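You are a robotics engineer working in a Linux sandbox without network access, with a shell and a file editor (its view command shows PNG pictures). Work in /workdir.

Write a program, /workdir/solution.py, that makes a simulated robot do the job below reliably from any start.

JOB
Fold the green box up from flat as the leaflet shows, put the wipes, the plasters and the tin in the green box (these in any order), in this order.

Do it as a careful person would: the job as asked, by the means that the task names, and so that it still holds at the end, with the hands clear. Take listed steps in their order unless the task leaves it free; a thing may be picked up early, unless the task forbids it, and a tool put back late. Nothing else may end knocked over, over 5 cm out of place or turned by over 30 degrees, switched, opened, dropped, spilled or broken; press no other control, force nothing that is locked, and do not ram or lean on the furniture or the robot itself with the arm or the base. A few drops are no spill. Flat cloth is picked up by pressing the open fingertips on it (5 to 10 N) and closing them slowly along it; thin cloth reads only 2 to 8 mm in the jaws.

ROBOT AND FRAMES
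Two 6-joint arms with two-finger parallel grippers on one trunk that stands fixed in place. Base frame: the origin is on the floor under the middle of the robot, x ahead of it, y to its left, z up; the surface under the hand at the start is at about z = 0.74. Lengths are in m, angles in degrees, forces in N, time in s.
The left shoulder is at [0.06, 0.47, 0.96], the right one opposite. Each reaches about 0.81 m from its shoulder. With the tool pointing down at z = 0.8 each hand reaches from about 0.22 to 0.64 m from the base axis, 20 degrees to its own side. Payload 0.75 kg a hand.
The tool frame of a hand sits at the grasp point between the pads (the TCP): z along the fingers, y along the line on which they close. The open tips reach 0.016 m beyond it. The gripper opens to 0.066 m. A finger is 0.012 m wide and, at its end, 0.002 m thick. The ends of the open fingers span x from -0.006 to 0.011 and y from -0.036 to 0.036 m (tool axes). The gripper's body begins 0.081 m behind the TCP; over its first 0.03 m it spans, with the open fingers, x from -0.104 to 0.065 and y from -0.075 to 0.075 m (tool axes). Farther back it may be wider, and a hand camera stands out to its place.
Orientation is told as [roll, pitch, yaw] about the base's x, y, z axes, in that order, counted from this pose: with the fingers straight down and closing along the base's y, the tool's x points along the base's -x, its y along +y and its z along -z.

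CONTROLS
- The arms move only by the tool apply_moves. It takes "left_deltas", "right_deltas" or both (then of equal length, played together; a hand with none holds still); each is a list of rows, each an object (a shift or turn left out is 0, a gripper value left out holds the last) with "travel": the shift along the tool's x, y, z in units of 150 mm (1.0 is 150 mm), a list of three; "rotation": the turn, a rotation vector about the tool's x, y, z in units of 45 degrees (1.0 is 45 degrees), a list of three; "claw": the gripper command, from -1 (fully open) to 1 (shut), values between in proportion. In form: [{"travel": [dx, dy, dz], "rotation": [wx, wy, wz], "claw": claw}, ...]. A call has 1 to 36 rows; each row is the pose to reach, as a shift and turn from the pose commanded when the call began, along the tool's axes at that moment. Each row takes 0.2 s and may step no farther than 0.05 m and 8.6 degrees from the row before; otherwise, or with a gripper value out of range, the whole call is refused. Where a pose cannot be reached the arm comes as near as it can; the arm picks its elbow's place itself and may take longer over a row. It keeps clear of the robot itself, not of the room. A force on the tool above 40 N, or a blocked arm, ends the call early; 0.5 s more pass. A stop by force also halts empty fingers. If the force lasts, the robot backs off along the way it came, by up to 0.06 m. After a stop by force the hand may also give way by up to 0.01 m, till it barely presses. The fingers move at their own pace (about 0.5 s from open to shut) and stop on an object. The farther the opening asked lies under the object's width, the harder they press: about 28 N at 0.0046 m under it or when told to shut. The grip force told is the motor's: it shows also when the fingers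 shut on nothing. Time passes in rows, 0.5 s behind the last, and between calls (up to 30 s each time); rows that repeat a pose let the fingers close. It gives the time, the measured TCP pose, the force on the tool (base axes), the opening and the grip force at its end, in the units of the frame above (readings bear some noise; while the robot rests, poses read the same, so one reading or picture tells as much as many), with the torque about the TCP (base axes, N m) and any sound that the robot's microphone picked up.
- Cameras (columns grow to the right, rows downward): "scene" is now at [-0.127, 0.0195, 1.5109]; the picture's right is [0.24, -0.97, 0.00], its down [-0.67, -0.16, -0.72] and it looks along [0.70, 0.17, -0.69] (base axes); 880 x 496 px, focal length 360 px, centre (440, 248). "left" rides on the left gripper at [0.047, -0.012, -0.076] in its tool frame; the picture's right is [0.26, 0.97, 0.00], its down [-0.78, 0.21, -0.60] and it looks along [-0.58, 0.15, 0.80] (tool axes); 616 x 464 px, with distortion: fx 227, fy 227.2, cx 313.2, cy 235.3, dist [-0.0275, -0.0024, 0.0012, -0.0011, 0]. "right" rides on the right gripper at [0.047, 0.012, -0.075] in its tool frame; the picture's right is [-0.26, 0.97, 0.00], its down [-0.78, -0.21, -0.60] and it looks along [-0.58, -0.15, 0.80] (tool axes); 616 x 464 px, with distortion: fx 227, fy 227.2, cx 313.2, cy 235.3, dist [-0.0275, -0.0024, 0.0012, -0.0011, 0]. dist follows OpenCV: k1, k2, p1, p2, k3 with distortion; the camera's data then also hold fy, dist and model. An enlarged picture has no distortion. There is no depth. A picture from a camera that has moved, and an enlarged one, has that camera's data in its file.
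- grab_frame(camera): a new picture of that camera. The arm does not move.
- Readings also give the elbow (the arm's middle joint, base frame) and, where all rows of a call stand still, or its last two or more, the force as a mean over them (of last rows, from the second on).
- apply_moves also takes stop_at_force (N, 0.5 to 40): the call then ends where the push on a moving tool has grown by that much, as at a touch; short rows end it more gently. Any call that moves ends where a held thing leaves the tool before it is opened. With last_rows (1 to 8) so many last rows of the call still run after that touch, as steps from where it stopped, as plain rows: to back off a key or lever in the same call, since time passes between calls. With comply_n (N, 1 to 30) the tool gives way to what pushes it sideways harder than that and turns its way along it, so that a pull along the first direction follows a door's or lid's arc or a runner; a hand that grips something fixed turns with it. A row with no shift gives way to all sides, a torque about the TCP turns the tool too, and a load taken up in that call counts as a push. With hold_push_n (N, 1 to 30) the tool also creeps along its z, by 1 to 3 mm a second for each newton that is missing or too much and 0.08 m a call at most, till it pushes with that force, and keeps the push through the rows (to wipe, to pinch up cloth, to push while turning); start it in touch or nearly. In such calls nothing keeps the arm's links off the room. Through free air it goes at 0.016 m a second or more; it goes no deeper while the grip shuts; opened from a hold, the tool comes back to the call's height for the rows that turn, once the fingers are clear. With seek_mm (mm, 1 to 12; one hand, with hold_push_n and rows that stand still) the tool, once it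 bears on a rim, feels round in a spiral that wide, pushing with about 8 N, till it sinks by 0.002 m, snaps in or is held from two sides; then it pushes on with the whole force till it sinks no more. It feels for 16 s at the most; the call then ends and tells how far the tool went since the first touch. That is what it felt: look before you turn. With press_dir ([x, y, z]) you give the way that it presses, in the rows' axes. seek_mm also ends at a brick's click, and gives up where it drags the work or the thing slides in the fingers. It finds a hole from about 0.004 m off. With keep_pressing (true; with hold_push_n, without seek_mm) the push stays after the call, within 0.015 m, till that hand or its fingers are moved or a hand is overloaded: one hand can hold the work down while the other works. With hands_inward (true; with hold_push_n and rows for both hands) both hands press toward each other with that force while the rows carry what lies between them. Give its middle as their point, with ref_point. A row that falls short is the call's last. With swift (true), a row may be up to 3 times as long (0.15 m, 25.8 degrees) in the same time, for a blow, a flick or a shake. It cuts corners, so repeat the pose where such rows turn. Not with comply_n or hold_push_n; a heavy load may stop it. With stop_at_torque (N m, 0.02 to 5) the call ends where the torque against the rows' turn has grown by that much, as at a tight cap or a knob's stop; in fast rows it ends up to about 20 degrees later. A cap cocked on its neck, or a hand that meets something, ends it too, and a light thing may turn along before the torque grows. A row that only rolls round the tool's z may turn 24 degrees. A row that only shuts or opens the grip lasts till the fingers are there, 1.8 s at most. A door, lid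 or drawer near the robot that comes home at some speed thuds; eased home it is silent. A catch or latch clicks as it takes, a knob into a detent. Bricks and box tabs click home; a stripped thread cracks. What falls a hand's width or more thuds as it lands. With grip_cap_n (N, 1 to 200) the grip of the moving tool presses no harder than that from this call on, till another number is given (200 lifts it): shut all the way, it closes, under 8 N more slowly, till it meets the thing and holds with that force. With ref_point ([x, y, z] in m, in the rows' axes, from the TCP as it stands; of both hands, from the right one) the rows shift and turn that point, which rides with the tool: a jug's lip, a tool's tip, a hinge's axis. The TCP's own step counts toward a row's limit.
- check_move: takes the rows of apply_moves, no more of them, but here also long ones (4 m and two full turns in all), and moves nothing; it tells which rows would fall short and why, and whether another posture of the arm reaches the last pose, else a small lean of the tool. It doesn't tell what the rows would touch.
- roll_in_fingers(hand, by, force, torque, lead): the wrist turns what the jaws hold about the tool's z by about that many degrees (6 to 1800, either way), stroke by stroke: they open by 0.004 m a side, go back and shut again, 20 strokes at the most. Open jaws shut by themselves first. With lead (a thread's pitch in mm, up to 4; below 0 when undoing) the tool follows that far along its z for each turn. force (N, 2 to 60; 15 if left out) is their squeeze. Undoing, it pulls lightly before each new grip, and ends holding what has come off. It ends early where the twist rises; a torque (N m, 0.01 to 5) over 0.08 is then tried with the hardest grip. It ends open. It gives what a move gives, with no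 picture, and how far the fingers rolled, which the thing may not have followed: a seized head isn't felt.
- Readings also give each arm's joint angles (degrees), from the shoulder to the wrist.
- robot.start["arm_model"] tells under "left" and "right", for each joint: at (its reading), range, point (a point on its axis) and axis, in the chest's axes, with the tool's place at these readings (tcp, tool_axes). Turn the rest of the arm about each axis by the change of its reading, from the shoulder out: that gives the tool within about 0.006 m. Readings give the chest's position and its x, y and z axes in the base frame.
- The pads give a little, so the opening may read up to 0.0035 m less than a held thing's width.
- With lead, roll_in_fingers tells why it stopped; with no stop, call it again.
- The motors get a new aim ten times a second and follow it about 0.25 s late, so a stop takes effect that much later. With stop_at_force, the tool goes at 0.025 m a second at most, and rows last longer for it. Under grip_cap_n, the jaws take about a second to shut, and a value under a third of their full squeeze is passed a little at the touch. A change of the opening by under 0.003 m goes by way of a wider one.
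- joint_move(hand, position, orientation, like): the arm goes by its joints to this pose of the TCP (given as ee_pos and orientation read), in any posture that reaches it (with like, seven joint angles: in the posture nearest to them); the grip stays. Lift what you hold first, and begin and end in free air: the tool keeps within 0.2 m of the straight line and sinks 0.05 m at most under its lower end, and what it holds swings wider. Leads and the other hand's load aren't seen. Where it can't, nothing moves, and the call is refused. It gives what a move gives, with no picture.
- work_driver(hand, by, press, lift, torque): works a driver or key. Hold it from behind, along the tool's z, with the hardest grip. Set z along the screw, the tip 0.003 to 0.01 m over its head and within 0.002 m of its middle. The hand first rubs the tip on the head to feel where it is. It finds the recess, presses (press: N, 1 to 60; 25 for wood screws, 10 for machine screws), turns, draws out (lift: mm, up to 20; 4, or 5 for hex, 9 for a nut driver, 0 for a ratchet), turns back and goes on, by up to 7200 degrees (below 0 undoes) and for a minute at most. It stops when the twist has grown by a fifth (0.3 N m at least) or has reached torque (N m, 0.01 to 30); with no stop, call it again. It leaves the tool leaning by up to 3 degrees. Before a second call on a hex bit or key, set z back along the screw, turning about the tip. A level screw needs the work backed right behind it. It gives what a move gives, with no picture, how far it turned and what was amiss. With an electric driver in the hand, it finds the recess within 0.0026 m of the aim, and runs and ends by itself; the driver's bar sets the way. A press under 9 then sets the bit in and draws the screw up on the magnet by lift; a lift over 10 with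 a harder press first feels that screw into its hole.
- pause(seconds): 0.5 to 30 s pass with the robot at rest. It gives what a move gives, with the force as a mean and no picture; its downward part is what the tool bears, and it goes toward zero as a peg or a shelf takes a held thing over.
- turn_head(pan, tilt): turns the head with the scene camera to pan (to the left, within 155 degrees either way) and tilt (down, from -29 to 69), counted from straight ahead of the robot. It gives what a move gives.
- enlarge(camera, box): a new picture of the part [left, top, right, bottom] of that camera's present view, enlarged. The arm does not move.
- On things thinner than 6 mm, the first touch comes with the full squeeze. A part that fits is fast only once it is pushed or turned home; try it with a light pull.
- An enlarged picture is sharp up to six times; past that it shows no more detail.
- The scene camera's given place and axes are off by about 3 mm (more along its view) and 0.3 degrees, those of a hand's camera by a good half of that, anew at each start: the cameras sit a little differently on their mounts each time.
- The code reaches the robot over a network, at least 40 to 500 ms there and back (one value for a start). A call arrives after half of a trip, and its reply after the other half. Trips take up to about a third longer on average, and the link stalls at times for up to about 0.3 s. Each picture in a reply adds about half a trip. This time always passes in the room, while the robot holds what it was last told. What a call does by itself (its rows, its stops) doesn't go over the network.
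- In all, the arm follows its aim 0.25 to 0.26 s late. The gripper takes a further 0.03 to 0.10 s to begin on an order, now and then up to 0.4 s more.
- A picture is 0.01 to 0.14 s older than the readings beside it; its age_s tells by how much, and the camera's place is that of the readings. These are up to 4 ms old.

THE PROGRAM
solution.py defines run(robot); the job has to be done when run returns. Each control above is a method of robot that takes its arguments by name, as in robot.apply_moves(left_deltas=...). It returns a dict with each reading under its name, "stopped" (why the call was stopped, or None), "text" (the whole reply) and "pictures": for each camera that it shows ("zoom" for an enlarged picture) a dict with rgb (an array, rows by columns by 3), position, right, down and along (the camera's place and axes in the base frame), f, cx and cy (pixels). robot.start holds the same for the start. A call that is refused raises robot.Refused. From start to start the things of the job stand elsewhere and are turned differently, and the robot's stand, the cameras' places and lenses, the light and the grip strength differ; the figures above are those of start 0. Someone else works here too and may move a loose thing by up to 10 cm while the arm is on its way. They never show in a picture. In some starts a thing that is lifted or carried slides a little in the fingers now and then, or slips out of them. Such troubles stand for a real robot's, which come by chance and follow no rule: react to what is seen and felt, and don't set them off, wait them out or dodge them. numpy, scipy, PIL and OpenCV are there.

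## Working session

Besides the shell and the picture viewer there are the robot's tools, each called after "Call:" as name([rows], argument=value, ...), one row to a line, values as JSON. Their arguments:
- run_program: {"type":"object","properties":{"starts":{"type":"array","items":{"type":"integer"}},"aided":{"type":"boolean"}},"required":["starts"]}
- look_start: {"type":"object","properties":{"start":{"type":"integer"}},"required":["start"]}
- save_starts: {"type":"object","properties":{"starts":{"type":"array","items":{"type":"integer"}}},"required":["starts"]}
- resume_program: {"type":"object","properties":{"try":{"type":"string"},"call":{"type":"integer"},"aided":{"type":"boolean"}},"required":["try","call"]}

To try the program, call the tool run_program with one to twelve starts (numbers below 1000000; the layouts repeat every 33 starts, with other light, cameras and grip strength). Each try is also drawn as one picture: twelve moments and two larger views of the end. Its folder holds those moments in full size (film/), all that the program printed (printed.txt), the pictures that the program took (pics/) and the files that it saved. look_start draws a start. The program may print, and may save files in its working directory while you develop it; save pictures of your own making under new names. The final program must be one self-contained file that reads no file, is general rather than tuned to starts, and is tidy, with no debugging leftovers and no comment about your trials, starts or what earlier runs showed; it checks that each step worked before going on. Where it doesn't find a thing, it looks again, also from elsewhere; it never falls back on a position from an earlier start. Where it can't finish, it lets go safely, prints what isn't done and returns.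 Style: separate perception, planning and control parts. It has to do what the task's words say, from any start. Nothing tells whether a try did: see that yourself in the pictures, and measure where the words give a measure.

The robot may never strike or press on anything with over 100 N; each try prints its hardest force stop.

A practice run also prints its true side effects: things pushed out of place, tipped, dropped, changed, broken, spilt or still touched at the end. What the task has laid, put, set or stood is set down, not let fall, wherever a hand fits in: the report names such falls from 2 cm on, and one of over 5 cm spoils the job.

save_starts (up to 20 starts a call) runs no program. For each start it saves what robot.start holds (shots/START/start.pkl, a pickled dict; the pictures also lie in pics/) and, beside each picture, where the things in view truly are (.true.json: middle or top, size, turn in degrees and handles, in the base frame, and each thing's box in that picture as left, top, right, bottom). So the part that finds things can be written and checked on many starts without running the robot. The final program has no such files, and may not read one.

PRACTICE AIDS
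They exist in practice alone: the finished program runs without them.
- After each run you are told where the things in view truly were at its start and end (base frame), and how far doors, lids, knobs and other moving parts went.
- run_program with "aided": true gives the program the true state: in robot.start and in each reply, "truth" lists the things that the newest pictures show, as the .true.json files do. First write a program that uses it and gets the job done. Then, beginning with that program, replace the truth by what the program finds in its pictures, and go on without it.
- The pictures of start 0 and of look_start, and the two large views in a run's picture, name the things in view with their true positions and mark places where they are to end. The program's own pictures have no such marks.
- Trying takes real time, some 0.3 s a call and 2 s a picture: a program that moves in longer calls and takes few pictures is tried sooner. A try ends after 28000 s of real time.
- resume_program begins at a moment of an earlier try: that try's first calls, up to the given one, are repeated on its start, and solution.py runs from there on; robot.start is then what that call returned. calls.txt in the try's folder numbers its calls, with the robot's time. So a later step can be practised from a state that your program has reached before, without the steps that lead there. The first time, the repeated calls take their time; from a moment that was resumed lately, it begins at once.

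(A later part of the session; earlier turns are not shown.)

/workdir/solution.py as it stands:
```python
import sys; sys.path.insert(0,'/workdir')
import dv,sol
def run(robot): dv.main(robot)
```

Call:
run_program(starts=[0,6,20,25], aided=true)

```text
start 0: the program ran to its end; ended at 660 s after 384 calls; force stops 2, the hardest at 44 N; side effects: none; picture: runs/068_start0/film.png
truly, at the start (base frame, m): green box middle [0.318, 0.36, 0.741], turned -45.0 degrees; wipes middle [0.413, 0.022, 0.762], turned -51.0 degrees; green box inside top [0.321, 0.363, 0.743], turned -45.0 degrees; plasters middle [0.471, 0.076, 0.759], turned -48.0 degrees; tin middle [0.53, 0.13, 0.761], turned -47.0 degrees; green box right front ear middle [0.342, 0.211, 0.741], turned to 0.0 degrees (shut 90.0, open 0.0); small bamboo board middle [0.475, 0.079, 0.743], turned -47.0 degrees; green box back wall middle [0.382, 0.424, 0.741], turned to 0.0 degrees (shut 90.0, open 0.0); green box right inner wall middle [0.454, 0.225, 0.741], turned to 0.0 degrees (shut 90.0, open 0.0); green box right wall top middle [0.431, 0.247, 0.741], turned to 0.0 degrees (shut 90.0, open 0.0); green box left back ear middle [0.295, 0.51, 0.741], turned to 0.0 degrees (shut 90.0, open 0.0); green box front wall middle [0.254, 0.296, 0.741], turned to 0.0 degrees (shut 90.0, open 0.0); green box left outer wall middle [0.228, 0.45, 0.741], turned to 0.0 degrees (shut 90.0, open 0.0); green box right outer wall middle [0.408, 0.27, 0.741], turned to 0.0 degrees (shut 90.0, open 0.0); green box right back ear middle [0.468, 0.337, 0.741], turned to 0.0 degrees (shut 90.0, open 0.0); green box left wall top middle [0.205, 0.473, 0.741], turned to 0.0 degrees (shut 90.0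, open 0.0)
truly, at the end (base frame, m): green box middle [0.359, 0.415, 0.741], turned 2.0 degrees; wipes middle [0.413, 0.022, 0.762], turned -51.0 degrees; green box inside top [0.359, 0.419, 0.743], turned 2.0 degrees; plasters middle [0.471, 0.076, 0.759], turned -48.0 degrees; tin middle [0.53, 0.13, 0.761], turned -47.0 degrees; green box left front ear middle [0.26, 0.369, 0.775], turned to 78.6 degrees (shut 90.0, open 0.0); green box left back ear middle [0.235, 0.479, 0.768], turned to -0.8 degrees (shut 90.0, open 0.0); green box back wall middle [0.357, 0.483, 0.77], turned to 75.7 degrees (shut 90.0, open 0.0); green box front wall middle [0.361, 0.346, 0.77], turned to 75.1 degrees (shut 90.0, open 0.0); green box left outer wall middle [0.232, 0.41, 0.742], turned to 0.5 degrees (shut 90.0, open 0.0); green box left wall top middle [0.199, 0.409, 0.742], turned to -0.0 degrees (shut 90.0, open 0.0); green box left inner wall middle [0.168, 0.408, 0.742], turned to -0.0 degrees (shut 90.0, open 0.0); green box right front ear middle [0.461, 0.375, 0.775], turned to 77.5 degrees (shut 90.0, open 0.0); green box right back ear middle [0.479, 0.487, 0.768], turned to -0.8 degrees (shut 90.0, open 0.0); green box right outer wall middle [0.487, 0.419, 0.742], turned to 0.2 degrees (shut 90.0, open 0.0); green box right wall top middle [0.519, 0.42, 0.742], turned to -0.0 degrees (shut 90.0, open 0.0)
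truly, parts that move: green box right front ear turns from 90 (shut) to 0 (open) degrees: 0 at the start, -7.9 to 149.4 on the way, 77.5 at the end; green box back wall turns from 90 (shut) to 0 (open) degrees: 0 at the start, 0 to 141.7 on the way, 75.7 at the end; green box right inner wall turns from 90 (shut) to 0 (open) degrees: 0 at the start, 0 to 0 on the way, -0 at the end; green box right wall top turns from 90 (shut) to 0 (open) degrees: 0 at the start, 0 to 0 on the way, -0 at the end; green box left back ear turns from 90 (shut) to 0 (open) degrees: 0 at the start, -7.9 to 0 on the way, -0.8 at the end; green box front wall turns from 90 (shut) to 0 (open) degrees: 0 at the start, 0 to 141.6 on the way, 75.1 at the end; green box left outer wall turns from 90 (shut) to 0 (open) degrees: 0 at the start, 0 to 0.5 on the way, 0.5 at the end; green box right outer wall turns from 90 (shut) to 0 (open) degrees: 0 at the start, 0 to 0.6 on the way, 0.2 at the end
 passed its limit at 44 N (the readings are from after the stop); the commanded pose is now the measured one')]
   see 230 sl s178 d0.07 err 7.7 -0.1 -0.0 
230 t397 raise F  | (364,410,-2) F33 B77
   see 234 sl s199 d0.06 err 7.7 0.0 -0.1 
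   see 244 sl s183 d0.06 err 7.5 -1.5 -0.2 
244 t419 pinch F  | (364,423,-1) F30 B76
   see 247 sl s199 d0.06 err 7.5 -1.2 -0.2 
   see 259 sl s175 d0.07 err 7.7 -0.3 -0.1 
259 t446 raise F  | (364,422,-1) F39 B76
   see 263 sl s200 d0.06 err 7.7 -0.3 -0.2 
  !! stop 270 stopped in row 1 (left hand): the held thing left the tool; the commanded pose is now the measured one
  !! 270 [('stopped in row 1 (left hand)', 'the held thing left the tool; the commanded pose is now the measured one')]
   see 274 sl s165 d0.07 err 7.8 -0.8 0.1 
274 t468 bend F  | (361,429,0) F57 B76
   see 277 sl s215 d0.05 err 8.0 -0.8 0.0 
   see 289 sl s209 d0.07 err 8.4 0.3 0.4 Lo-3
289 t494 ear RF  | (360,426,0) F78 B76
   see 293 sl s287 d0.04 err 8.0 0.8 0.4 Lo-4
   see 302 sl s265 d0.06 err 7.5 0.3 0.2 Lo-3
302 t523 ear LF  | (354,417,5) F77 RF78 B76
   see 305 sl s171 d0.13 err 8.4 0.7 0.2 Lo-6
   see 316 sl s229 d0.08 err 8.7 -0.3 -0.2 RF+3 Lo-3
316 t550 ear LB  | (359,415,2) F75 LF79 RF78 B76
   see 319 sl s273 d0.06 err 8.9 0.0 -0.2 RF+3
Step interrupted: a pose was not reached
   see 330 s s199 d0.13 L LF err 8.5 0.0 -0.2 LF-79 RF+3 Lo+25 Li+145
   see 333 sl s297 d0.11 L err 8.4 -0.1 -0.3 RF+3 Lo+25 Li+38
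333 t576 ear LB  | (359,415,2) F75 LF79 RF78 B76
   see 336 sl s257 d0.21 L err 8.2 0.0 -0.3 RF+3 Lo+25 Li+37
Step interrupted: a pose was not reached
   see 347 s s199 d0.15 L LF err 8.3 -0.1 -0.3 LF-79 RF-77 Lo+25 Li+145
   see 350 sl s292 d0.10 L err 8.0 -0.2 -0.3 Lo+26 Li+39
350 t604 ear LB  | (359,415,2) F75 LF79 RF78 B76
   see 353 sl s257 d0.20 L err 7.8 -0.1 -0.3 Lo+26 Li+37
Step interrupted: a pose was not reached
   see 364 s s200 d0.14 L LF err 8.2 -0.2 -0.3 LF-79 RF-77 Lo+25 Li+145
   see 367 sl s318 d0.04 err 8.0 -0.4 -0.2 RF+3 Li+6
367 t631 ear LB  | (359,415,2) F75 LF79 RF78 B76
   see 370 sl s291 d0.05 err 8.0 -0.3 -0.2 RF+3 Li+4
Step interrupted: a pose was not reached
   see 381 s s198 d0.13 L LF err 8.0 -0.2 -0.3 LF-79 RF+3 Lo+25 Li+145
   see 384 sl s292 d0.10 L err 7.8 -0.3 -0.3 RF+3 Lo+26 Li+39
Stopped: gave up on: ear LB
Not done: folding the box (ear LB, ear RB, tip L, tip R, tuck R, tuck L); putting the tin in; putting the plasters in; putting the wipes in
END 384 t659 (359,415,2) F75 LF79 RF78 B76

start 6: the program ran to its end; ended at 1205 s after 677 calls; force stops 0; side effects: none; picture: runs/068_start6/film.png
truly, at the start (base frame, m): green box middle [0.51, 0.05, 0.741], turned -92.0 degrees; wipes middle [0.353, -0.259, 0.762], turned -96.0 degrees; green box inside top [0.514, 0.049, 0.743], turned -92.0 degrees; plasters middle [0.433, -0.262, 0.759], turned -93.0 degrees; tin middle [0.513, -0.266, 0.761], turned -92.0 degrees; green box front wall middle [0.42, 0.053, 0.741], turned to 0.0 degrees (shut 90.0, open 0.0); green box left front ear middle [0.426, 0.175, 0.741], turned to 0.0 degrees (shut 90.0, open 0.0); green box right front ear middle [0.417, -0.069, 0.741], turned to 0.0 degrees (shut 90.0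, open 0.0); green box left outer wall middle [0.515, 0.177, 0.741], turned to 0.0 degrees (shut 90.0, open 0.0); green box left wall top middle [0.516, 0.209, 0.741], turned to 0.0 degrees (shut 90.0, open 0.0); green box left inner wall middle [0.517, 0.241, 0.741], turned to 0.0 degrees (shut 90.0, open 0.0); green box right outer wall middle [0.506, -0.078, 0.741], turned to 0.0 degrees (shut 90.0, open 0.0); green box right wall top middle [0.504, -0.11, 0.741], turned to 0.0 degrees (shut 90.0, open 0.0); green box back wall middle [0.601, 0.046, 0.741], turned to 0.0 degrees (shut 90.0, open 0.0); green box left back ear middle [0.604, 0.169, 0.741], turned to 0.0 degrees (shut 90.0, open 0.0); green box right inner wall middle [0.503, -0.142, 0.741], turned to 0.0 degrees (shut 90.0, open 0.0)
truly, at the end (base frame, m): green box middle [0.424, 0.031, 0.741], turned 105.0 degrees; wipes middle [0.414, 0.068, 0.758], turned -162.0 degrees; green box inside top [0.42, 0.03, 0.743], turned 105.0 degrees; plasters middle [0.446, 0.022, 0.755], turned -159.0 degrees; tin middle [0.431, -0.033, 0.757], turned -170.0 degrees; small bamboo board middle [0.438, -0.263, 0.743], turned -92.0 degrees; black-banded bottle middle [0.295, 0.765, 0.785], turned 0.0 degrees; teal-banded bottle middle [0.365, 0.79, 0.785], turned 0.0 degrees
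truly, parts that move: green box front wall turns from 90 (shut) to 0 (open) degrees: 0 at the start, 0 to 134.5 on the way, 90.4 at the end; green box left front ear turns from 90 (shut) to 0 (open) degrees: 0 at the start, -0.4 to 150.8 on the way, 89.5 at the end; green box right front ear turns from 90 (shut) to 0 (open) degrees: 0 at the start, -0.4 to 149.2 on the way, 89.5 at the end; green box left outer wall turns from 90 (shut) to 0 (open) degrees: 0 at the start, 0 to 94.6 on the way, 89.6 at the end; green box left wall top turns from 90 (shut) to 0 (open) degrees: 0 at the start, -0.1 to 100.1 on the way, 80.9 at the end; green box left inner wall turns from 90 (shut) to 0 (open) degrees: 0 at the start, -0.1 to 108.5 on the way, 98.3 at the end; green box right outer wall turns from 90 (shut) to 0 (open) degrees: 0 at the start, 0 to 94.6 on the way, 89.6 at the end; green box right wall top turns from 90 (shut) to 0 (open) degrees: 0 at the start, -0.1 to 100 on the way, 82.4 at the end
0.05 err 2.8 -0.8 0.3 Li-10
   see 562 s s158 d0.24 B err 3.3 -0.9 0.3 B-5
   find 564 tin s 1.00 [ 6.7 -3.2 -2.7] y+0
   find 566 plasters s 1.00 [ 5.9 -3.6 -3.4] y+0
   find 568 wipes s 0.23 [340.7 -38.   -3.3] y-81
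   find 569 wipes s 1.00 [ 5.1 -2.8 -3. ] y+0
   find 571 tin s 1.00 [ 6.7 -3.2 -2.7] y+0
569 t1014 move {'wall': 'F'} -> [427.  16. 288.] | (454,122,63) F90? LF90? RF90? B88? LB90? RB90? Lo90? Lt81? Li98? Ro90? Rt82? Ri97?
   see 574 sl s166 d0.29 RF B err 3.6 -0.9 0.3 B-5
   see 582 sl s254 d0.11 RF err 3.8 -1.5 0.1 
   find 584 tin s 1.00 [ 6.6 -3.3 -2.7] y+0
582 t1045 pack tin right spin0 p0 r0 w66 slot[ 58. -12.] | (428,19,108) F90 LF90? RF90 B88 LB90 RB90 Lo90 Lt81 Li98 Ro90 Rt82 Ri97
   rest 589 tin r 1.00 [ 3.3 -3.8 -0.4] y+0
   rest 591 tin r 1.00 [ 2.7 -3.5  0.9] y+0
   see 599 sr s148 d0.26 B err 3.7 -1.7 0.0 B-5
   hand 600 tin r 1.00 [ 2.8 -1.7  1.4] y+0
   set 607 t[-57   9  16]
   see 609 sr s176 d0.21 B err 3.2 -1.9 -0.0 B-5
   put  610 tin r 1.00 [ 2.6 -2.1  0.6] y+0
   find 612 plasters s 1.00 [ 5.6 -3.7 -3.4] y+0
610 t1091 pack plasters right spin0 p-24 r0 w60 slot[ 2. 15.] | (428,19,108) F90 LF90? RF90? B88 LB90 RB90 Lo90 Lt81 Li98 Ro90 Rt82 Ri97
   rest 615 plasters r 1.00 [ 4.3 -1.8 -1.2] y+1
   rest 617 plasters r 1.00 [ 3.7 -1.7 -0.5] y+1
   see 626 sr s185 d0.18 B err 3.6 -1.8 -0.0 B-5
   hand 627 plasters r 1.00 [ 4.5 -2.  -1.4] y+0
   set 635 t[-65  10  16] p[ -1 -16  14]y0
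   see 637 sr s249 d0.09 err 2.6 -2.2 0.0 B-3
   put  638 plasters r 1.00 [ 5.1 -1.1 -0.8] y+1
   find 640 wipes s 0.23 [339.9 -38.4  -3.3] y-80
   find 641 wipes s 1.00 [ 4.1 -2.8 -3.4] y+0
638 t1135 pack wipes right spin180 p24 r0 w64 slot[-50.   0.] | (428,18,108) F90 LF90? RF90? B88 LB90 RB90 Lo90 Lt81 Li98 Ro90 Rt82 Ri97
   rest 644 wipes r 0.91 [ 3.7 -3.5 -1.2] y+1
   rest 646 wipes r 0.97 [ 3.2 -3.  -0.3] y+0
   see 654 sr s164 d0.18 L err 3.1 -2.0 0.0 B-4
   hand 655 wipes r 1.00 [ 5.9 -1.3 -0.5] y-0
   set 664 t[-64  10  16] p[-14 -19  14]y6 w[38  0 17]y3
   see 666 sr s170 d0.23 err 3.6 -2.3 0.2 B-4
   put  667 wipes r 1.00 [ 6.9 -1.2  3.3] y+0
   see 670 s s150 d0.25 B err 3.8 -2.3 0.1 B-5
   find 672 tin s 1.00 [ 2.7 -1.5  1.3] y+0
   find 674 plasters s 0.93 [ 4.  -2.2  0.5] y-0
   find 676 wipes s 0.27 [ 279.5 -365.9    0.7] y-13
   find 677 wipes s 1.00 [ 3.8 -2.2  0.5] y-1
Done: the box is folded and holds all three goods.
END 677 t1199 (424,31,105) F90? LF90? RF90? B88? LB90? RB90? Lo90? Lt81? Li98? Ro90? Rt82? Ri97?

start 20: the program ran to its end; ended at 549 s after 409 calls; force stops 0; side effects: none; picture: runs/068_start20/film.png
truly, at the start (base frame, m): green box middle [0.281, 0.18, 0.741], turned -8.0 degrees; wipes middle [0.438, -0.088, 0.762], turned -49.0 degrees; green box inside top [0.282, 0.183, 0.743], turned -8.0 degrees; plasters middle [0.495, -0.031, 0.759], turned -45.0 degrees; tin middle [0.551, 0.025, 0.761], turned -45.0 degrees; green box front wall middle [0.269, 0.09, 0.741], turned to 0.0 degrees (shut 90.0, open 0.0); green box right front ear middle [0.39, 0.074, 0.741], turned to 0.0 degrees (shut 90.0, open 0.0); green box back wall middle [0.294, 0.269, 0.741], turned to 0.0 degrees (shut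 90.0, open 0.0); green box right outer wall middle [0.408, 0.161, 0.741], turned to 0.0 degrees (shut 90.0, open 0.0); green box right back ear middle [0.415, 0.25, 0.741], turned to 0.0 degrees (shut 90.0, open 0.0); green box left outer wall middle [0.155, 0.198, 0.741], turned to 0.0 degrees (shut 90.0, open 0.0); small bamboo board middle [0.498, -0.028, 0.743], turned -45.0 degrees; green box right wall top middle [0.44, 0.157, 0.741], turned to 0.0 degrees (shut 90.0, open 0.0); green box left front ear middle [0.148, 0.109, 0.741], turned to 0.0 degrees (shut 90.0, open 0.0); green box left back ear middle [0.173, 0.285, 0.741], turned to 0.0 degrees (shut 90.0, open 0.0); green box right inner wall middle [0.471, 0.152, 0.741], turned to 0.0 degrees (shut 90.0, open 0.0)
truly, at the end (base frame, m): green box middle [0.361, 0.132, 0.741], turned 86.0 degrees; wipes middle [0.44, -0.093, 0.762], turned -46.0 degrees; green box inside top [0.357, 0.132, 0.743], turned 86.0 degrees; plasters middle [0.495, -0.031, 0.759], turned -45.0 degrees; tin middle [0.551, 0.025, 0.761], turned -45.0 degrees; green box back wall middle [0.292, 0.136, 0.77], turned to 75.1 degrees (shut 90.0, open 0.0); green box right back ear middle [0.325, 0.235, 0.775], turned to 76.7 degrees (shut 90.0, open 0.0); green box right wall top middle [0.37, 0.268, 0.789], turned to 1.3 degrees (shut 90.0, open 0.0); green box right inner wall middle [0.371, 0.287, 0.815], turned to 1.3 degrees (shut 90.0, open 0.0); green box right outer wall middle [0.369, 0.248, 0.764], turned to 50.9 degrees (shut 90.0, open 0.0); green box right front ear middle [0.41, 0.23, 0.775], turned to 76.7 degrees (shut 90.0, open 0.0); green box front wall middle [0.429, 0.127, 0.77], turned to 75.7 degrees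 (shut 90.0, open 0.0); green box left back ear middle [0.311, 0.032, 0.775], turned to 73.4 degrees (shut 90.0, open 0.0); green box left front ear middle [0.397, 0.027, 0.775], turned to 75.9 degrees (shut 90.0, open 0.0); green box left outer wall middle [0.352, 0.007, 0.753], turned to 22.2 degrees (shut 90.0, open 0.0); green box left wall top middle [0.35, -0.023, 0.765], turned to 0.9 degrees (shut 90.0, open 0.0)
truly, parts that move: green box front wall turns from 90 (shut) to 0 (open) degrees: 0 at the start, 0 to 140.5 on the way, 75.7 at the end; green box right front ear turns from 90 (shut) to 0 (open) degrees: 0 at the start, -6.2 to 149 on the way, 76.7 at the end; green box back wall turns from 90 (shut) to 0 (open) degrees: 0 at the start, 0 to 140.1 on the way, 75.1 at the end; green box right outer wall turns from 90 (shut) to 0 (open) degrees: 0 at the start, 0 to 94.5 on the way, 50.9 at the end; green box right back ear turns from 90 (shut) to 0 (open) degrees: 0 at the start, -5.4 to 149.3 on the way, 76.7 at the end; green box left outer wall turns from 90 (shut) to 0 (open) degrees: 0 at the start, 0 to 94.5 on the way, 22.2 at the end; green box right wall top turns from 90 (shut) to 0 (open) degrees: 0 at the start, -0.1 to 10.9 on the way, 1.3 at the end; green box left front ear turns from 90 (shut) to 0 (open) degrees: 0 at the start, -6.2 to 149.1 on the way, 75.9 at the end
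290 ear RF  | (400,290,1) F76 LF76 B75 LB74
   see 231 sl s231 d0.09 err -1.2 7.8 -0.2 
   see 240 sl s296 d0.05 err -1.1 6.8 -0.3 
240 t309 move {'wall': 'F'} -> [349. 336. -55.] | (395,284,5) F74 LF76 RF77 B75 LB74
   see 243 sl s267 d0.05 err -1.1 6.6 -0.3 
   see 251 sl s213 d0.14 err -0.5 8.0 0.5 
251 t324 ear RB  | (351,328,-56) F74 LF76 RF77 B75 LB74
   see 254 sl s304 d0.08 err -0.5 7.9 0.6 
   see 263 sl s362 d0.04 err -0.8 8.0 0.0 
263 t346 tip L {'wall': 'B'} | (353,336,-60) F74 LF76 RF76 B75 LB73 RB77
   see 266 sl s273 d0.04 err -1.0 7.9 0.1 
   see 277 sl s299 d0.04 err -0.5 8.0 -0.2 
277 t368 move {'wall': 'F'} -> [395. 225.  75.] | (351,337,-60) F71 LF75 RF76 B75 LB73 RB77 Lo44
   see 281 sl s214 d0.16 F err -0.6 7.9 -0.3 
   see 291 sl s259 d0.07 LF err 0.1 6.9 0.3 
291 t392 tip R {'wall': 'B'} | (396,219,74) F70 LF75 RF76 B75 LB73 RB77 Lo44
   see 294 sl s187 d0.10 LF err -0.0 6.9 0.3 
   see 305 sl s184 d0.09 LF err -0.1 6.7 -0.1 
305 t412 move {'wall': 'F'} -> [366. 194.  89.] | (396,217,74) F70 LF75 RF76 B75 LB73 RB76 Lo44 Ro44
   see 309 sl s247 d0.07 LF err 0.1 6.6 -0.1 
   see 319 sl s281 d0.05 err 0.4 6.9 -0.2 Li+3
319 t427 tuck R {'lean': 30} | (366,188,89) F71 LF75 RF76 B75 LB73 RB76 Lo44 Ro44
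   see 324 sr s343 d0.05 err 0.3 6.2 -0.3 Li+3
   see 327 sr s313 d0.07 L err 0.3 6.1 -0.4 Li+3 Ri+3
   see 330 sr s250 d0.09 err 0.3 6.0 -0.4 Ri+3
   see 333 sr s353 d0.07 err 0.1 6.0 -0.4 Ri+3
  calib right [ 0.7 -0.  -0.2 -3.1  0.9 -1.8  0.1  6.8 -0.4  0.1  0.1  0.2]
   see 338 slr s416 d0.05 err 0.2 5.8 -0.4 Ri+3
   see 379 slr s97 d0.57 R RF L err 0.4 5.4 -1.9 LF-6 RF-5 B+17 LB-5 Lo+36 Li+3 Ri-12
Step interrupted: the end flap has not come up
   see 390 s s70 d0.55 R RF L LF err -3.7 -19.6 0.3 RF-35 B-15 LB-51 RB-33 Lo+21 Li+3 Ro+5 Ri+159
   see 393 sl s28 d0.87 B L RF RB R LF err -3.6 -19.5 0.3 RF-34 B-15 LB-50 RB-34 Lo+20 Li+4 Ro+6 Ri+159
   see 398 s s55 d0.65 L RF LB R LF err -1.4 -20.5 0.3 RF-36 B-16 RB-30 Lo+21 Ro+4 Ri+156
   see 401 sl s65 d0.70 L RF RB R LF err -0.4 -21.2 0.2 LF+26 RF-36 RB-75 Lo+8 Li+25 Ro+4 Ri+156
   see 406 s s86 d0.45 RF L LF err -3.6 -20.9 0.3 RF-35 B-15 LB-52 RB-24 Lo+20 Li+7 Ro+6 Ri+164
   see 409 sl s35 d0.83 B L RB R LF err -3.2 -21.0 0.3 RF-35 B-15 LB-52 RB-24 Lo+19 Li+8 Ro+7 Ri+164
Stopped: the box cannot be made out
Not done: folding the box (tuck R, tuck L); putting the tin in; putting the plasters in; putting the wipes in
END 409 t548 (361,132,86) F76 LF76 RF77 B75 LB73 RB77 Lo22 Ro51

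start 25: the program ran to its end; ended at 276 s after 197 calls; force stops 1, the hardest at 43 N; side effects: none; picture: runs/068_start25/film.png
truly, at the start (base frame, m): green box middle [0.339, 0.281, 0.741], turned -53.0 degrees; wipes middle [0.507, -0.059, 0.762], turned -50.0 degrees; green box inside top [0.343, 0.283, 0.743], turned -53.0 degrees; plasters middle [0.565, -0.004, 0.759], turned -46.0 degrees; tin middle [0.622, 0.051, 0.761], turned -46.0 degrees; green box right front ear middle [0.341, 0.129, 0.741], turned to 0.0 degrees (shut 90.0, open 0.0); green box right inner wall middle [0.454, 0.127, 0.741], turned to 0.0 degrees (shut 90.0, open 0.0); green box right wall top middle [0.435, 0.152, 0.741], turned to 0.0 degrees (shut 90.0, open 0.0); small bamboo board middle [0.568, 0.0, 0.743], turned -46.0 degrees; green box right outer wall middle [0.415, 0.178, 0.741], turned to 0.0 degrees (shut 90.0, open 0.0); green box front wall middle [0.267, 0.226, 0.741], turned to 0.0 degrees (shut 90.0, open 0.0); green box back wall middle [0.412, 0.335, 0.741], turned to 0.0 degrees (shut 90.0, open 0.0); green box left back ear middle [0.338, 0.432, 0.741], turned to 0.0 degrees (shut 90.0, open 0.0); green box right back ear middle [0.484, 0.236, 0.741], turned to 0.0 degrees (shut 90.0, open 0.0); green box left outer wall middle [0.263, 0.383, 0.741], turned to 0.0 degrees (shut 90.0, open 0.0); green box left wall top middle [0.244, 0.409, 0.741], turned to 0.0 degrees (shut 90.0, open 0.0)
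truly, at the end (base frame, m): green box middle [0.344, 0.333, 0.741], turned -50.0 degrees; wipes middle [0.507, -0.059, 0.762], turned -50.0 degrees; green box inside top [0.347, 0.335, 0.743], turned -50.0 degrees; plasters middle [0.565, -0.004, 0.759], turned -46.0 degrees; tin middle [0.622, 0.051, 0.761], turned -46.0 degrees; green box back wall middle [0.41, 0.389, 0.756], turned to 30.6 degrees (shut 90.0, open 0.0); green box right back ear middle [0.488, 0.295, 0.756], turned to 0.0 degrees (shut 90.0, open 0.0); green box left back ear middle [0.33, 0.481, 0.756], turned to 0.1 degrees (shut 90.0, open 0.0); green box right outer wall middle [0.426, 0.235, 0.742], turned to 0.3 degrees (shut 90.0, open 0.0); green box left outer wall middle [0.262, 0.43, 0.742], turned to 0.0 degrees (shut 90.0, open 0.0); green box right wall top middle [0.447, 0.211, 0.742], turned to -0.0 degrees (shut 90.0, open 0.0); green box front wall middle [0.275, 0.274, 0.742], turned to 0.0 degrees (shut 90.0, open 0.0); green box left wall top middle [0.241, 0.455, 0.742], turned to -0.0 degrees (shut 90.0, open 0.0); green box right inner wall middle [0.468, 0.186, 0.742], turned to -0.0 degrees (shut 90.0, open 0.0); green box right front ear middle [0.355, 0.182, 0.742], turned to 0.0 degrees (shut 90.0, open 0.0); green box left inner wall middle [0.22, 0.479, 0.742], turned to -0.0 degrees (shut 90.0, open 0.0)
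truly, parts that move: green box right front ear turns from 90 (shut) to 0 (open) degrees: 0 at the start, 0 to 0 on the way, 0 at the end; green box right inner wall turns from 90 (shut) to 0 (open) degrees: 0 at the start, 0 to 0 on the way, -0 at the end; green box right wall top turns from 90 (shut) to 0 (open) degrees: 0 at the start, 0 to 0 on the way, -0 at the end; green box right outer wall turns from 90 (shut) to 0 (open) degrees: 0 at the start, 0 to 0.3 on the way, 0.3 at the end; green box front wall turns from 90 (shut) to 0 (open) degrees: 0 at the start, 0 to 0.1 on the way, 0 at the end; green box back wall turns from 90 (shut) to 0 (open) degrees: 0 at the start, 0 to 65.8 on the way, 30.6 at the end; green box left back ear turns from 90 (shut) to 0 (open) degrees: 0 at the start, 0 to 0.2 on the way, 0.1 at the end; green box right back ear turns from 90 (shut) to 0 (open) degrees: 0 at the start, 0 to 0 on the way, 0 at the end
   see 5 s s154 d0.08 err -1.2 -4.1 -0.5 
   see 8 sl s262 d0.06 err 2.6 -2.2 -0.4 
   see 11 sl s195 d0.09 err 3.4 -1.8 -0.4 
   see 14 sl s283 d0.06 err 3.0 -2.1 -0.4 
   see 17 sl s262 d0.06 err 3.3 -1.9 -0.4 
  calib left [ 0.6  0.2 -0.4 -2.7 -2.2 -2.2 -7.  -4.5 -0.3  0.2 -0.1 -0.2]
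17 t21 pinch F  | (339,281,-53) 
   see 20 sl s227 d0.08 err 3.4 -1.9 -0.3 
   see 31 sl s209 d0.08 err 2.5 -1.2 0.1 
31 t44 pinch B  | (334,279,-54) 
   see 35 sl s235 d0.06 err 2.7 -1.2 0.1 
   see 49 sl s219 d0.07 err 2.8 -1.8 -0.4 
49 t70 pinch B  | (336,286,-53) 
   see 53 sl s235 d0.06 err 2.9 -1.7 -0.3 
   see 65 sl s218 d0.06 err 2.9 -1.9 -0.0 
65 t93 pinch B  | (337,294,-53) 
   see 69 sl s237 d0.06 err 3.0 -1.9 0.0 
   see 81 sl s217 d0.07 err 3.0 -3.2 0.4 
81 t116 pinch B  | (339,303,-53) 
   see 85 sl s234 d0.07 err 3.1 -3.1 0.4 
   see 98 sl s222 d0.07 err 3.0 -3.0 0.0 
98 t139 pinch B  | (342,309,-52) 
   see 102 sl s236 d0.07 err 3.1 -2.9 0.0 
   see 114 sl s221 d0.07 err 2.9 -3.5 0.4 
114 t162 pinch B  | (343,315,-52) 
   see 118 sl s240 d0.05 err 3.0 -3.4 0.4 
   see 132 sl s218 d0.07 err 3.4 -3.8 -0.1 
132 t186 pinch B  | (343,321,-51) 
   see 136 sl s237 d0.06 err 3.5 -3.8 -0.1 
  !! stop 143 stopped in row 1 (left hand): the force on the tool passed its limit at 43 N (the readings are from after the  l[ 8. -6. 13.]
  !! 143 [('stopped in row 1 (left hand)', 'the force on the tool passed its limit at 43 N (the readings are from after the stop); the commanded pose is now the measured one')]
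   see 148 sl s219 d0.07 err 3.0 -3.7 -0.5 
148 t205 pinch B  | (346,327,-50) 
   see 152 sl s240 d0.06 err 3.0 -3.7 -0.5 
   see 166 sl s222 d0.06 err 3.4 -5.0 -0.0 
166 t230 pinch B  | (347,334,-50) 
   see 170 sl s239 d0.06 err 3.5 -4.9 0.0 
   see 180 sl s219 d0.06 err 3.4 -4.0 0.1 
180 t251 pinch B  | (346,333,-50) B20
   see 184 sl s236 d0.05 err 3.4 -4.0 0.1 
   see 195 sl s216 d0.06 err 3.7 -4.5 0.2 
Stopped: gave up on: pinch B
Not done: folding the box (pinch B, raise B, bend B, pinch F, raise F, bend F, ear LF, ear RF, ear LB, ear RB, tip L, tip R, tuck L, tuck R); putting the tin in; putting the plasters in; putting the wipes in
END 197 t276 (344,333,-50) B31
```

```bash
cd /workdir; for s in 0 6 20; do echo == $s; grep -v "^   see\|^   find\|^   rest\|^   hand\|^   put\|^$\|^  !! [0-9]* \[('stopped" runs/068_start$s/printed.txt | cut -c1-170 | head -48; done
```

```text
== 0
  calib left [-0.2 -0.1 -0.2  1.6 -3.   1.6 -5.8  1.7  0.6 -0.1  0.1  0.1]
17 t26 pinch B  | (318,360,-45) 
32 t54 pinch B  | (319,364,-45) 
49 t84 pinch B  | (320,369,-44) 
65 t112 pinch B  | (319,374,-44) 
81 t139 pinch B  | (315,372,-43) B20
98 t168 pinch B  | (312,370,-43) B32
111 t193 raise B  | (310,368,-43) B41
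125 t214 bend B  | (302,361,-44) B54
140 t241 move {'wall': 'B'} -> [384. 421.   1.] | (301,361,-44) B77
152 t262 pinch F  | (373,418,0) B77
166 t294 pinch F  | (368,413,0) B77
180 t320 pinch F  | (365,409,-1) B77
196 t347 pinch F  | (364,409,-2) F18 B77
  !! stop 208 stopped in row 1 (left hand): the force on the tool passed its limit at 43 N (the readings are from after the  l[ 8.  1. 10.]
213 t372 pinch F  | (364,411,-2) F29 B77
  !! stop 225 stopped in row 1 (left hand): the force on the tool passed its limit at 44 N (the readings are from after the  l[14.  1. 15.]
230 t397 raise F  | (364,410,-2) F33 B77
244 t419 pinch F  | (364,423,-1) F30 B76
259 t446 raise F  | (364,422,-1) F39 B76
  !! stop 270 stopped in row 1 (left hand): the held thing left the tool; the commanded pose is now the measured one
274 t468 bend F  | (361,429,0) F57 B76
289 t494 ear RF  | (360,426,0) F78 B76
302 t523 ear LF  | (354,417,5) F77 RF78 B76
316 t550 ear LB  | (359,415,2) F75 LF79 RF78 B76
Step interrupted: a pose was not reached
333 t576 ear LB  | (359,415,2) F75 LF79 RF78 B76
Step interrupted: a pose was not reached
350 t604 ear LB  | (359,415,2) F75 LF79 RF78 B76
Step interrupted: a pose was not reached
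367 t631 ear LB  | (359,415,2) F75 LF79 RF78 B76
Step interrupted: a pose was not reached
Stopped: gave up on: ear LB
Not done: folding the box (ear LB, ear RB, tip L, tip R, tuck R, tuck L); putting the tin in; putting the plasters in; putting the wipes in
END 384 t659 (359,415,2) F75 LF79 RF78 B76
== 6
  calib left [ 0.4  0.1  0.  -1.6 -1.1  1.2 -2.8 -2.  -0.6  0.3 -0.2 -0.1]
17 t29 move {'x': 65} -> [437. 213.  88.] | (510,50,-92) 
58 t90 pinch F  | (458,181,-87) 
73 t118 pinch F  | (454,182,-86) B17
90 t147 pinch F  | (449,182,-85) B28
106 t175 raise F  | (442,183,-85) B36
  !! stop 115 stopped in row 1 (left hand): the held thing left the tool; the commanded pose is now the measured one
119 t196 move {'x': 0} -> [390. 192.  95.] | (431,178,-85) B56
137 t225 bend F  | (393,194,-85) B56
152 t259 move {'wall': 'F'} -> [412. 181. -70.] | (393,197,-85) B76
166 t288 pinch B  | (410,184,110) B76
180 t315 pinch B  | (413,188,111) B75
197 t344 pinch B  | (416,194,112) B73
211 t370 pinch B  | (421,200,112) B73
227 t399 pinch B  | (418,200,113) F18 B73
241 t424 pinch B  | (417,199,113) F30 B73
259 t455 raise B  | (414,199,113) F38 B73
274 t478 bend B  | (404,196,113) F54 B73
287 t503 ear RF  | (402,197,112) F74 B73
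302 t529 ear LB  | (400,197,113) F74 B72 LB80
316 t556 ear LF  | (409,195,117) F74 RF78 B72 LB80
328 t582 move {'wall': 'B'} -> [515. 127.  54.] | (406,189,114) F74 RF78 B70 LB79 RB78
339 t604 ear RB  | (509,127,-127) F74 RF78 B70 LB79 RB78
352 t627 tip L {'wall': 'B'} | (501,127,-131) F73 LF78 RF78 B70 LB79 RB78
366 t655 tip R {'wall': 'B'} | (503,126,-131) F72 LF78 RF77 B70 LB79 RB77 Ro45
380 t688 move {'wall': 'B'} -> [494. 124.  79.] | (504,125,-130) F70 LF78 RF77 B70 LB79 RB77 Lo45 Ro45
394 t714 tuck R {'lean': 30} | (490,125,-101) F70 LF78 RF77 B70 LB79 RB77 Lo45 Ro45
  calib right [-0.3  0.2  0.1  0.8  1.4 -0.7  8.2 -1.4  3.3 -0.   0.1 -0.1]
  !! stop 456 stopped in row 2 (left hand): the held thing left the tool; the commanded pose is now the measured one r[ 9.  7. 24.]
  !! 460 [('heard', 'click, click')]
468 t831 move {'wall': 'B'} -> [465. 109. -87.] | (492,125,-101) F91? LF90 RF86 B88 LB90 RB83 Lo90 Lt81 Li99 Ro35
Step interrupted: out of reach
488 t871 move {'wall': 'B'} -> [466. 108. -87.] | (493,124,-101) F91 LF90? RF86 B88 LB90 RB83 Lo90 Lt81 Li99 Ro35
Step interrupted: out of reach
507 t906 move {'wall': 'B'} -> [452. 122. 243.] | (494,124,-102) F91 LF90? RF86 B88 LB90 RB83 Lo90 Lt81 Li99 Ro35
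519 t932 tuck L {'lean': 15} | (451,124,63) F91 LF90? RF86 B88 LB90 RB83 Lo90 Lt81 Li99 Ro35
  !! stop 544 stopped in row 2 (left hand): the held thing left the tool; the commanded pose is now the measured one r[ 3.  1. 10.]
  !! 547 [('heard', 'click, click')]
569 t1014 move {'wall': 'F'} -> [427.  16. 288.] | (454,122,63) F90? LF90? RF90? B88? LB90? RB90? Lo90? Lt81? Li98? Ro90? Rt82? Ri97?
582 t1045 pack tin right spin0 p0 r0 w66 slot[ 58. -12.] | (428,19,108) F90 LF90? RF90 B88 LB90 RB90 Lo90 Lt81 Li98 Ro90 Rt82 Ri97
   set 607 t[-57   9  16]
610 t1091 pack plasters right spin0 p-24 r0 w60 slot[ 2. 15.] | (428,19,108) F90 LF90? RF90? B88 LB90 RB90 Lo90 Lt81 Li98 Ro90 Rt82 Ri97
   set 635 t[-65  10  16] p[ -1 -16  14]y0
638 t1135 pack wipes right spin180 p24 r0 w64 slot[-50.   0.] | (428,18,108) F90 LF90? RF90? B88 LB90 RB90 Lo90 Lt81 Li98 Ro90 Rt82 Ri97
   set 664 t[-64  10  16] p[-14 -19  14]y6 w[38  0 17]y3
Done: the box is folded and holds all three goods.
END 677 t1199 (424,31,105) F90? LF90? RF90? B88? LB90? RB90? Lo90? Lt81? Li98? Ro90? Rt82? Ri97?
== 20
  calib left [-0.   0.1  0.  -1.3  0.8  2.2  0.2  0.9  1.1  0.1 -0.1  0. ]
17 t20 move {'x': 0} -> [400. 303.  -8.] | (281,180,-8) 
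36 t40 pinch B  | (387,281,-3) 
52 t62 pinch B  | (388,281,-3) B20
70 t84 pinch B  | (388,276,-3) B32
87 t106 raise B  | (388,271,-3) B38
102 t122 bend B  | (386,261,-4) B54
116 t142 pinch F  | (382,260,-4) B75
133 t165 pinch F  | (381,264,-4) F21 B74
147 t184 pinch F  | (382,264,-4) F31 B74
162 t205 raise F  | (382,268,-5) F39 B74
177 t222 bend F  | (383,277,-4) F55 B74
192 t242 ear LB  | (381,277,-4) F75 B74
214 t271 ear LF  | (392,300,6) F75 B75 LB74
228 t290 ear RF  | (400,290,1) F76 LF76 B75 LB74
240 t309 move {'wall': 'F'} -> [349. 336. -55.] | (395,284,5) F74 LF76 RF77 B75 LB74
251 t324 ear RB  | (351,328,-56) F74 LF76 RF77 B75 LB74
263 t346 tip L {'wall': 'B'} | (353,336,-60) F74 LF76 RF76 B75 LB73 RB77
277 t368 move {'wall': 'F'} -> [395. 225.  75.] | (351,337,-60) F71 LF75 RF76 B75 LB73 RB77 Lo44
291 t392 tip R {'wall': 'B'} | (396,219,74) F70 LF75 RF76 B75 LB73 RB77 Lo44
305 t412 move {'wall': 'F'} -> [366. 194.  89.] | (396,217,74) F70 LF75 RF76 B75 LB73 RB76 Lo44 Ro44
319 t427 tuck R {'lean': 30} | (366,188,89) F71 LF75 RF76 B75 LB73 RB76 Lo44 Ro44
  calib right [ 0.7 -0.  -0.2 -3.1  0.9 -1.8  0.1  6.8 -0.4  0.1  0.1  0.2]
Step interrupted: the end flap has not come up
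Stopped: the box cannot be made out
Not done: folding the box (tuck R, tuck L); putting the tin in; putting the plasters in; putting the wipes in
END 409 t548 (361,132,86) F76 LF76 RF77 B75 LB73 RB77 Lo22 Ro51
```

```bash
cd /workdir; sed -n 36,50p runs/068_start25/calls.txt | cut -c1-400; grep -n "reach" runs/068_start0/printed.txt | cut -c1-300 | head -3; sed -n 319,325p runs/068_start0/calls.txt | cut -c1-600
```

```text
36 50.1 s apply_moves
37 50.9 s apply_moves
38 51.8 s apply_moves
39 52.6 s apply_moves
40 54.5 s apply_moves
41 55.3 s apply_moves
42 56.2 s apply_moves
43 57.0 s apply_moves
44 62.8 s apply_moves
45 66.7 s apply_moves
46 67.9 s apply_moves
47 70.2 s apply_moves
48 70.3 s enlarge
49 70.6 s grab_frame
50 72.1 s apply_moves
75:Step interrupted: a pose was not reached
80:Step interrupted: a pose was not reached
85:Step interrupted: a pose was not reached
319 556.8 s grab_frame
320 558.4 s apply_moves
321 560.0 s apply_moves
322 561.1 s joint_move
323 562.5 s apply_moves
324 563.8 s apply_moves
325 565.1 s apply_moves
```

```bash
cd /workdir; ls *.py | tr '\n' ' '; ls runs/063*; cat runs/063_start*/printed.txt | cut -c1-200 | head -30; cat runs/063_start*/solution.py 2>/dev/null | head -60
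```

```text
build.py ctl.py dev.py dv.py e1.py ed.py ex3.py ex4.py ex5.py ex6.py g1.py kin.py lib.py lk.py off.py sol.py solution.py stub.py summ.py t1.py t2.py t3.py th.py tile.py top.py tv.py vis.py xp.py runs/063_start0:
calls.txt
film
film.png
looks
pics
printed.txt
solution.py
st

runs/063_start14:
calls.txt
film
film.png
looks
pics
printed.txt
solution.py
st
   see 5 s s140 d0.08 err 1.1 0.8 0.3 
   see 8 sl s243 d0.06 err 4.3 -0.7 0.2 
   see 11 sl s186 d0.07 err 5.6 -0.0 0.1 
   see 14 sl s257 d0.06 err 5.8 -0.4 0.1 
   see 17 sl s231 d0.06 err 5.9 -0.3 0.1 
  calib left [-0.2 -0.  -0.3  1.6 -3.   1.6 -6.   2.   0.9 -0.1  0.1  0.1]
p w66.2 F31/1 T-1.1 c1 | g w62.3 F33/-0 T-1.1 c1 | r w62.0 F17/2 T-0.7 c1 a7.8 | s w61.6 F20/1 T-0.9 c1 a15.4
('cap', 8) p w65.8 F31/1 T-1.0 c0 | g w60.7 F35/0 T-1.2 c0 | r w60.6 F17/3 T-0.7 c0 a9.8 | s w60.1 F14/3 T-0.7 c0 a16.8
('cap', 8) ('inset', 6) p w65.6 F31/2 T-1.0 c0 | g w62.9 F32/1 T-1.1 c0 | r w62.3 F16/4 T-0.7 c0 a11.2 | s w62.0 F17/4 T-0.8 c0 a18.4
('inset', 6) p w65.8 F32/1 T-1.0 c0 | g w64.1 F34/1 T-1.2 c0 | r w63.9 F16/2 T-0.7 c0 a12.6 | s w63.7 F19/0 T-0.9 c0 a20.3
('roll0', -1.2) ('inset', 5) ('cap', 10) p w65.7 F29/1 T-1.0 c-1 | g w60.9 F34/-2 T-1.1 c-1 | r w60.8 F12/4 T-0.4 c-1 a12.9 | s w60.4 F14/2 T-0.6 c-1 a20.1
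('roll0', -2.6) ('inset', 5) ('cap', 10) p w65.8 F37/-0 T0.7 c0 | g w64.3 F31/2 T-0.0 c1 | r w61.0 F15/4 T-0.6 c1 a14.4 | s w60.9 F15/5 T-0.7 c1 a21.7
('inset', 1) ('cap', 10) p w66.0 F32/2 T-1.1 c0 | g w58.5 F32/-2 T-1.0 c0 | r w58.5 F14/3 T-0.5 c0 a15.3 | s w58.1 F17/3 T-0.7 c0 a22.2
('cap', 17) ('inset', 5) p w66.0 F28/-0 T-0.9 c0 | g w60.6 F34/0 T-1.2 c0 | r w57.6 F13/5 T-0.4 c0 a16.3 | s w54.6 F19/5 T-0.7 c-1 a22.2
END 145 t237 (254,296,-46) B8
   see 5 s s136 d0.09 err 0.2 4.0 -0.5 
   see 8 sl s244 d0.06 err 2.2 1.2 -0.5 
   see 11 sl s156 d0.08 err 2.1 0.6 -0.5 
   see 14 sl s259 d0.06 err 2.6 0.0 -0.6 
   see 17 sl s221 d0.08 err 2.7 0.1 -0.6 
  calib left [-0.4 -0.1 -0.1  3.7 -2.2  2.  -2.3  5.4  0.4  0.  -0.   0.2]
p w66.0 F32/0 T-1.1 c0 | g w61.2 F32/-2 T-0.9 c0 | r w60.9 F18/2 T-0.7 c0 a7.6 | s w60.8 F18/3 T-0.7 c0 a14.9
('cap', 8) p w66.0 F30/3 T-1.0 c0 | g w60.6 F30/1 T-0.9 c0 | r w60.4 F14/3 T-0.6 c0 a8.4 | s w60.1 F16/4 T-0.6 c0 a15.0
('cap', 8) ('inset', 6) p w65.7 F30/0 T-1.1 c0 | g w63.0 F32/-1 T-1.2 c0 | r w62.9 F14/2 T-0.6 c0 a7.7 | s w62.7 F16/3 T-0.6 c0 a14.3
('inset', 6) p w65.8 F29/2 T-1.1 c0 | g w63.7 F27/1 T-0.6 c0 | r w63.5 F12/3 T-0.5 c0 a8.0 | s w62.9 F13/3 T-0.6 c0 a15.3
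('roll0', -1.2) ('inset', 5) ('cap', 10) p w65.9 F33/1 T-1.2 c-1 | g w63.3 F30/0 T-1.0 c-1 | r w63.3 F16/3 T-0.7 c-1 a9.1 | s w62.8 F15/1 T-0.7 c-1 a16.6
('roll0', -2.6) ('inset', 5) ('cap', 10) p w65.7 F31/2 T0.4 c0 | g w63.4 F29/2 T-0.4 c2 | r w62.2 F12/3 T-0.5 c1 a10.0 | s w62.0 F14/4 T-0.6 c1 a17.5
('inset', 1) ('cap', 10) p w65.8 F34/-1 T-0.3 c0 | g w63.0 F33/1 T-0.2 c2 | r w59.7 F16/2 T-0.6 c2 a9.4 | s w59.1 F16/2 T-0.7 c2 a16.1
  !! 144 [('stopped in row 1 (left hand)', 'the force on the tool passed its limit at 40 N (the readings are from after the stop); the commanded pose is now the measured one')]
('cap', 17) ('inset', 5) p w65.9 F30/-1 T-0.8 c0 | g w61.6 F2/1 T-0.1 c1 | r w49.9 F10/4 T-0.4 c-1 a10.1 | s w49.6 F8/3 T-0.5 c-1 a16.4
import sys; sys.path.insert(0,'/workdir')
import dv,xp,sol
V=[{},dict(cap=8),dict(cap=8,inset=6),dict(inset=6),dict(roll0=-1.2,inset=5,cap=10),dict(roll0=-2.6,inset=5,cap=10),dict(inset=1,cap=10),dict(cap=17,inset=5)]
def go(j): xp.fresh(j); xp.probes(j,V)
def run(robot): dv.main(robot,only=go)
import sys; sys.path.insert(0,'/workdir')
import dv,xp,sol
V=[{},dict(cap=8),dict(cap=8,inset=6),dict(inset=6),dict(roll0=-1.2,inset=5,cap=10),dict(roll0=-2.6,inset=5,cap=10),dict(inset=1,cap=10),dict(cap=17,inset=5)]
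def go(j): xp.fresh(j); xp.probes(j,V)
def run(robot): dv.main(robot,only=go)
```

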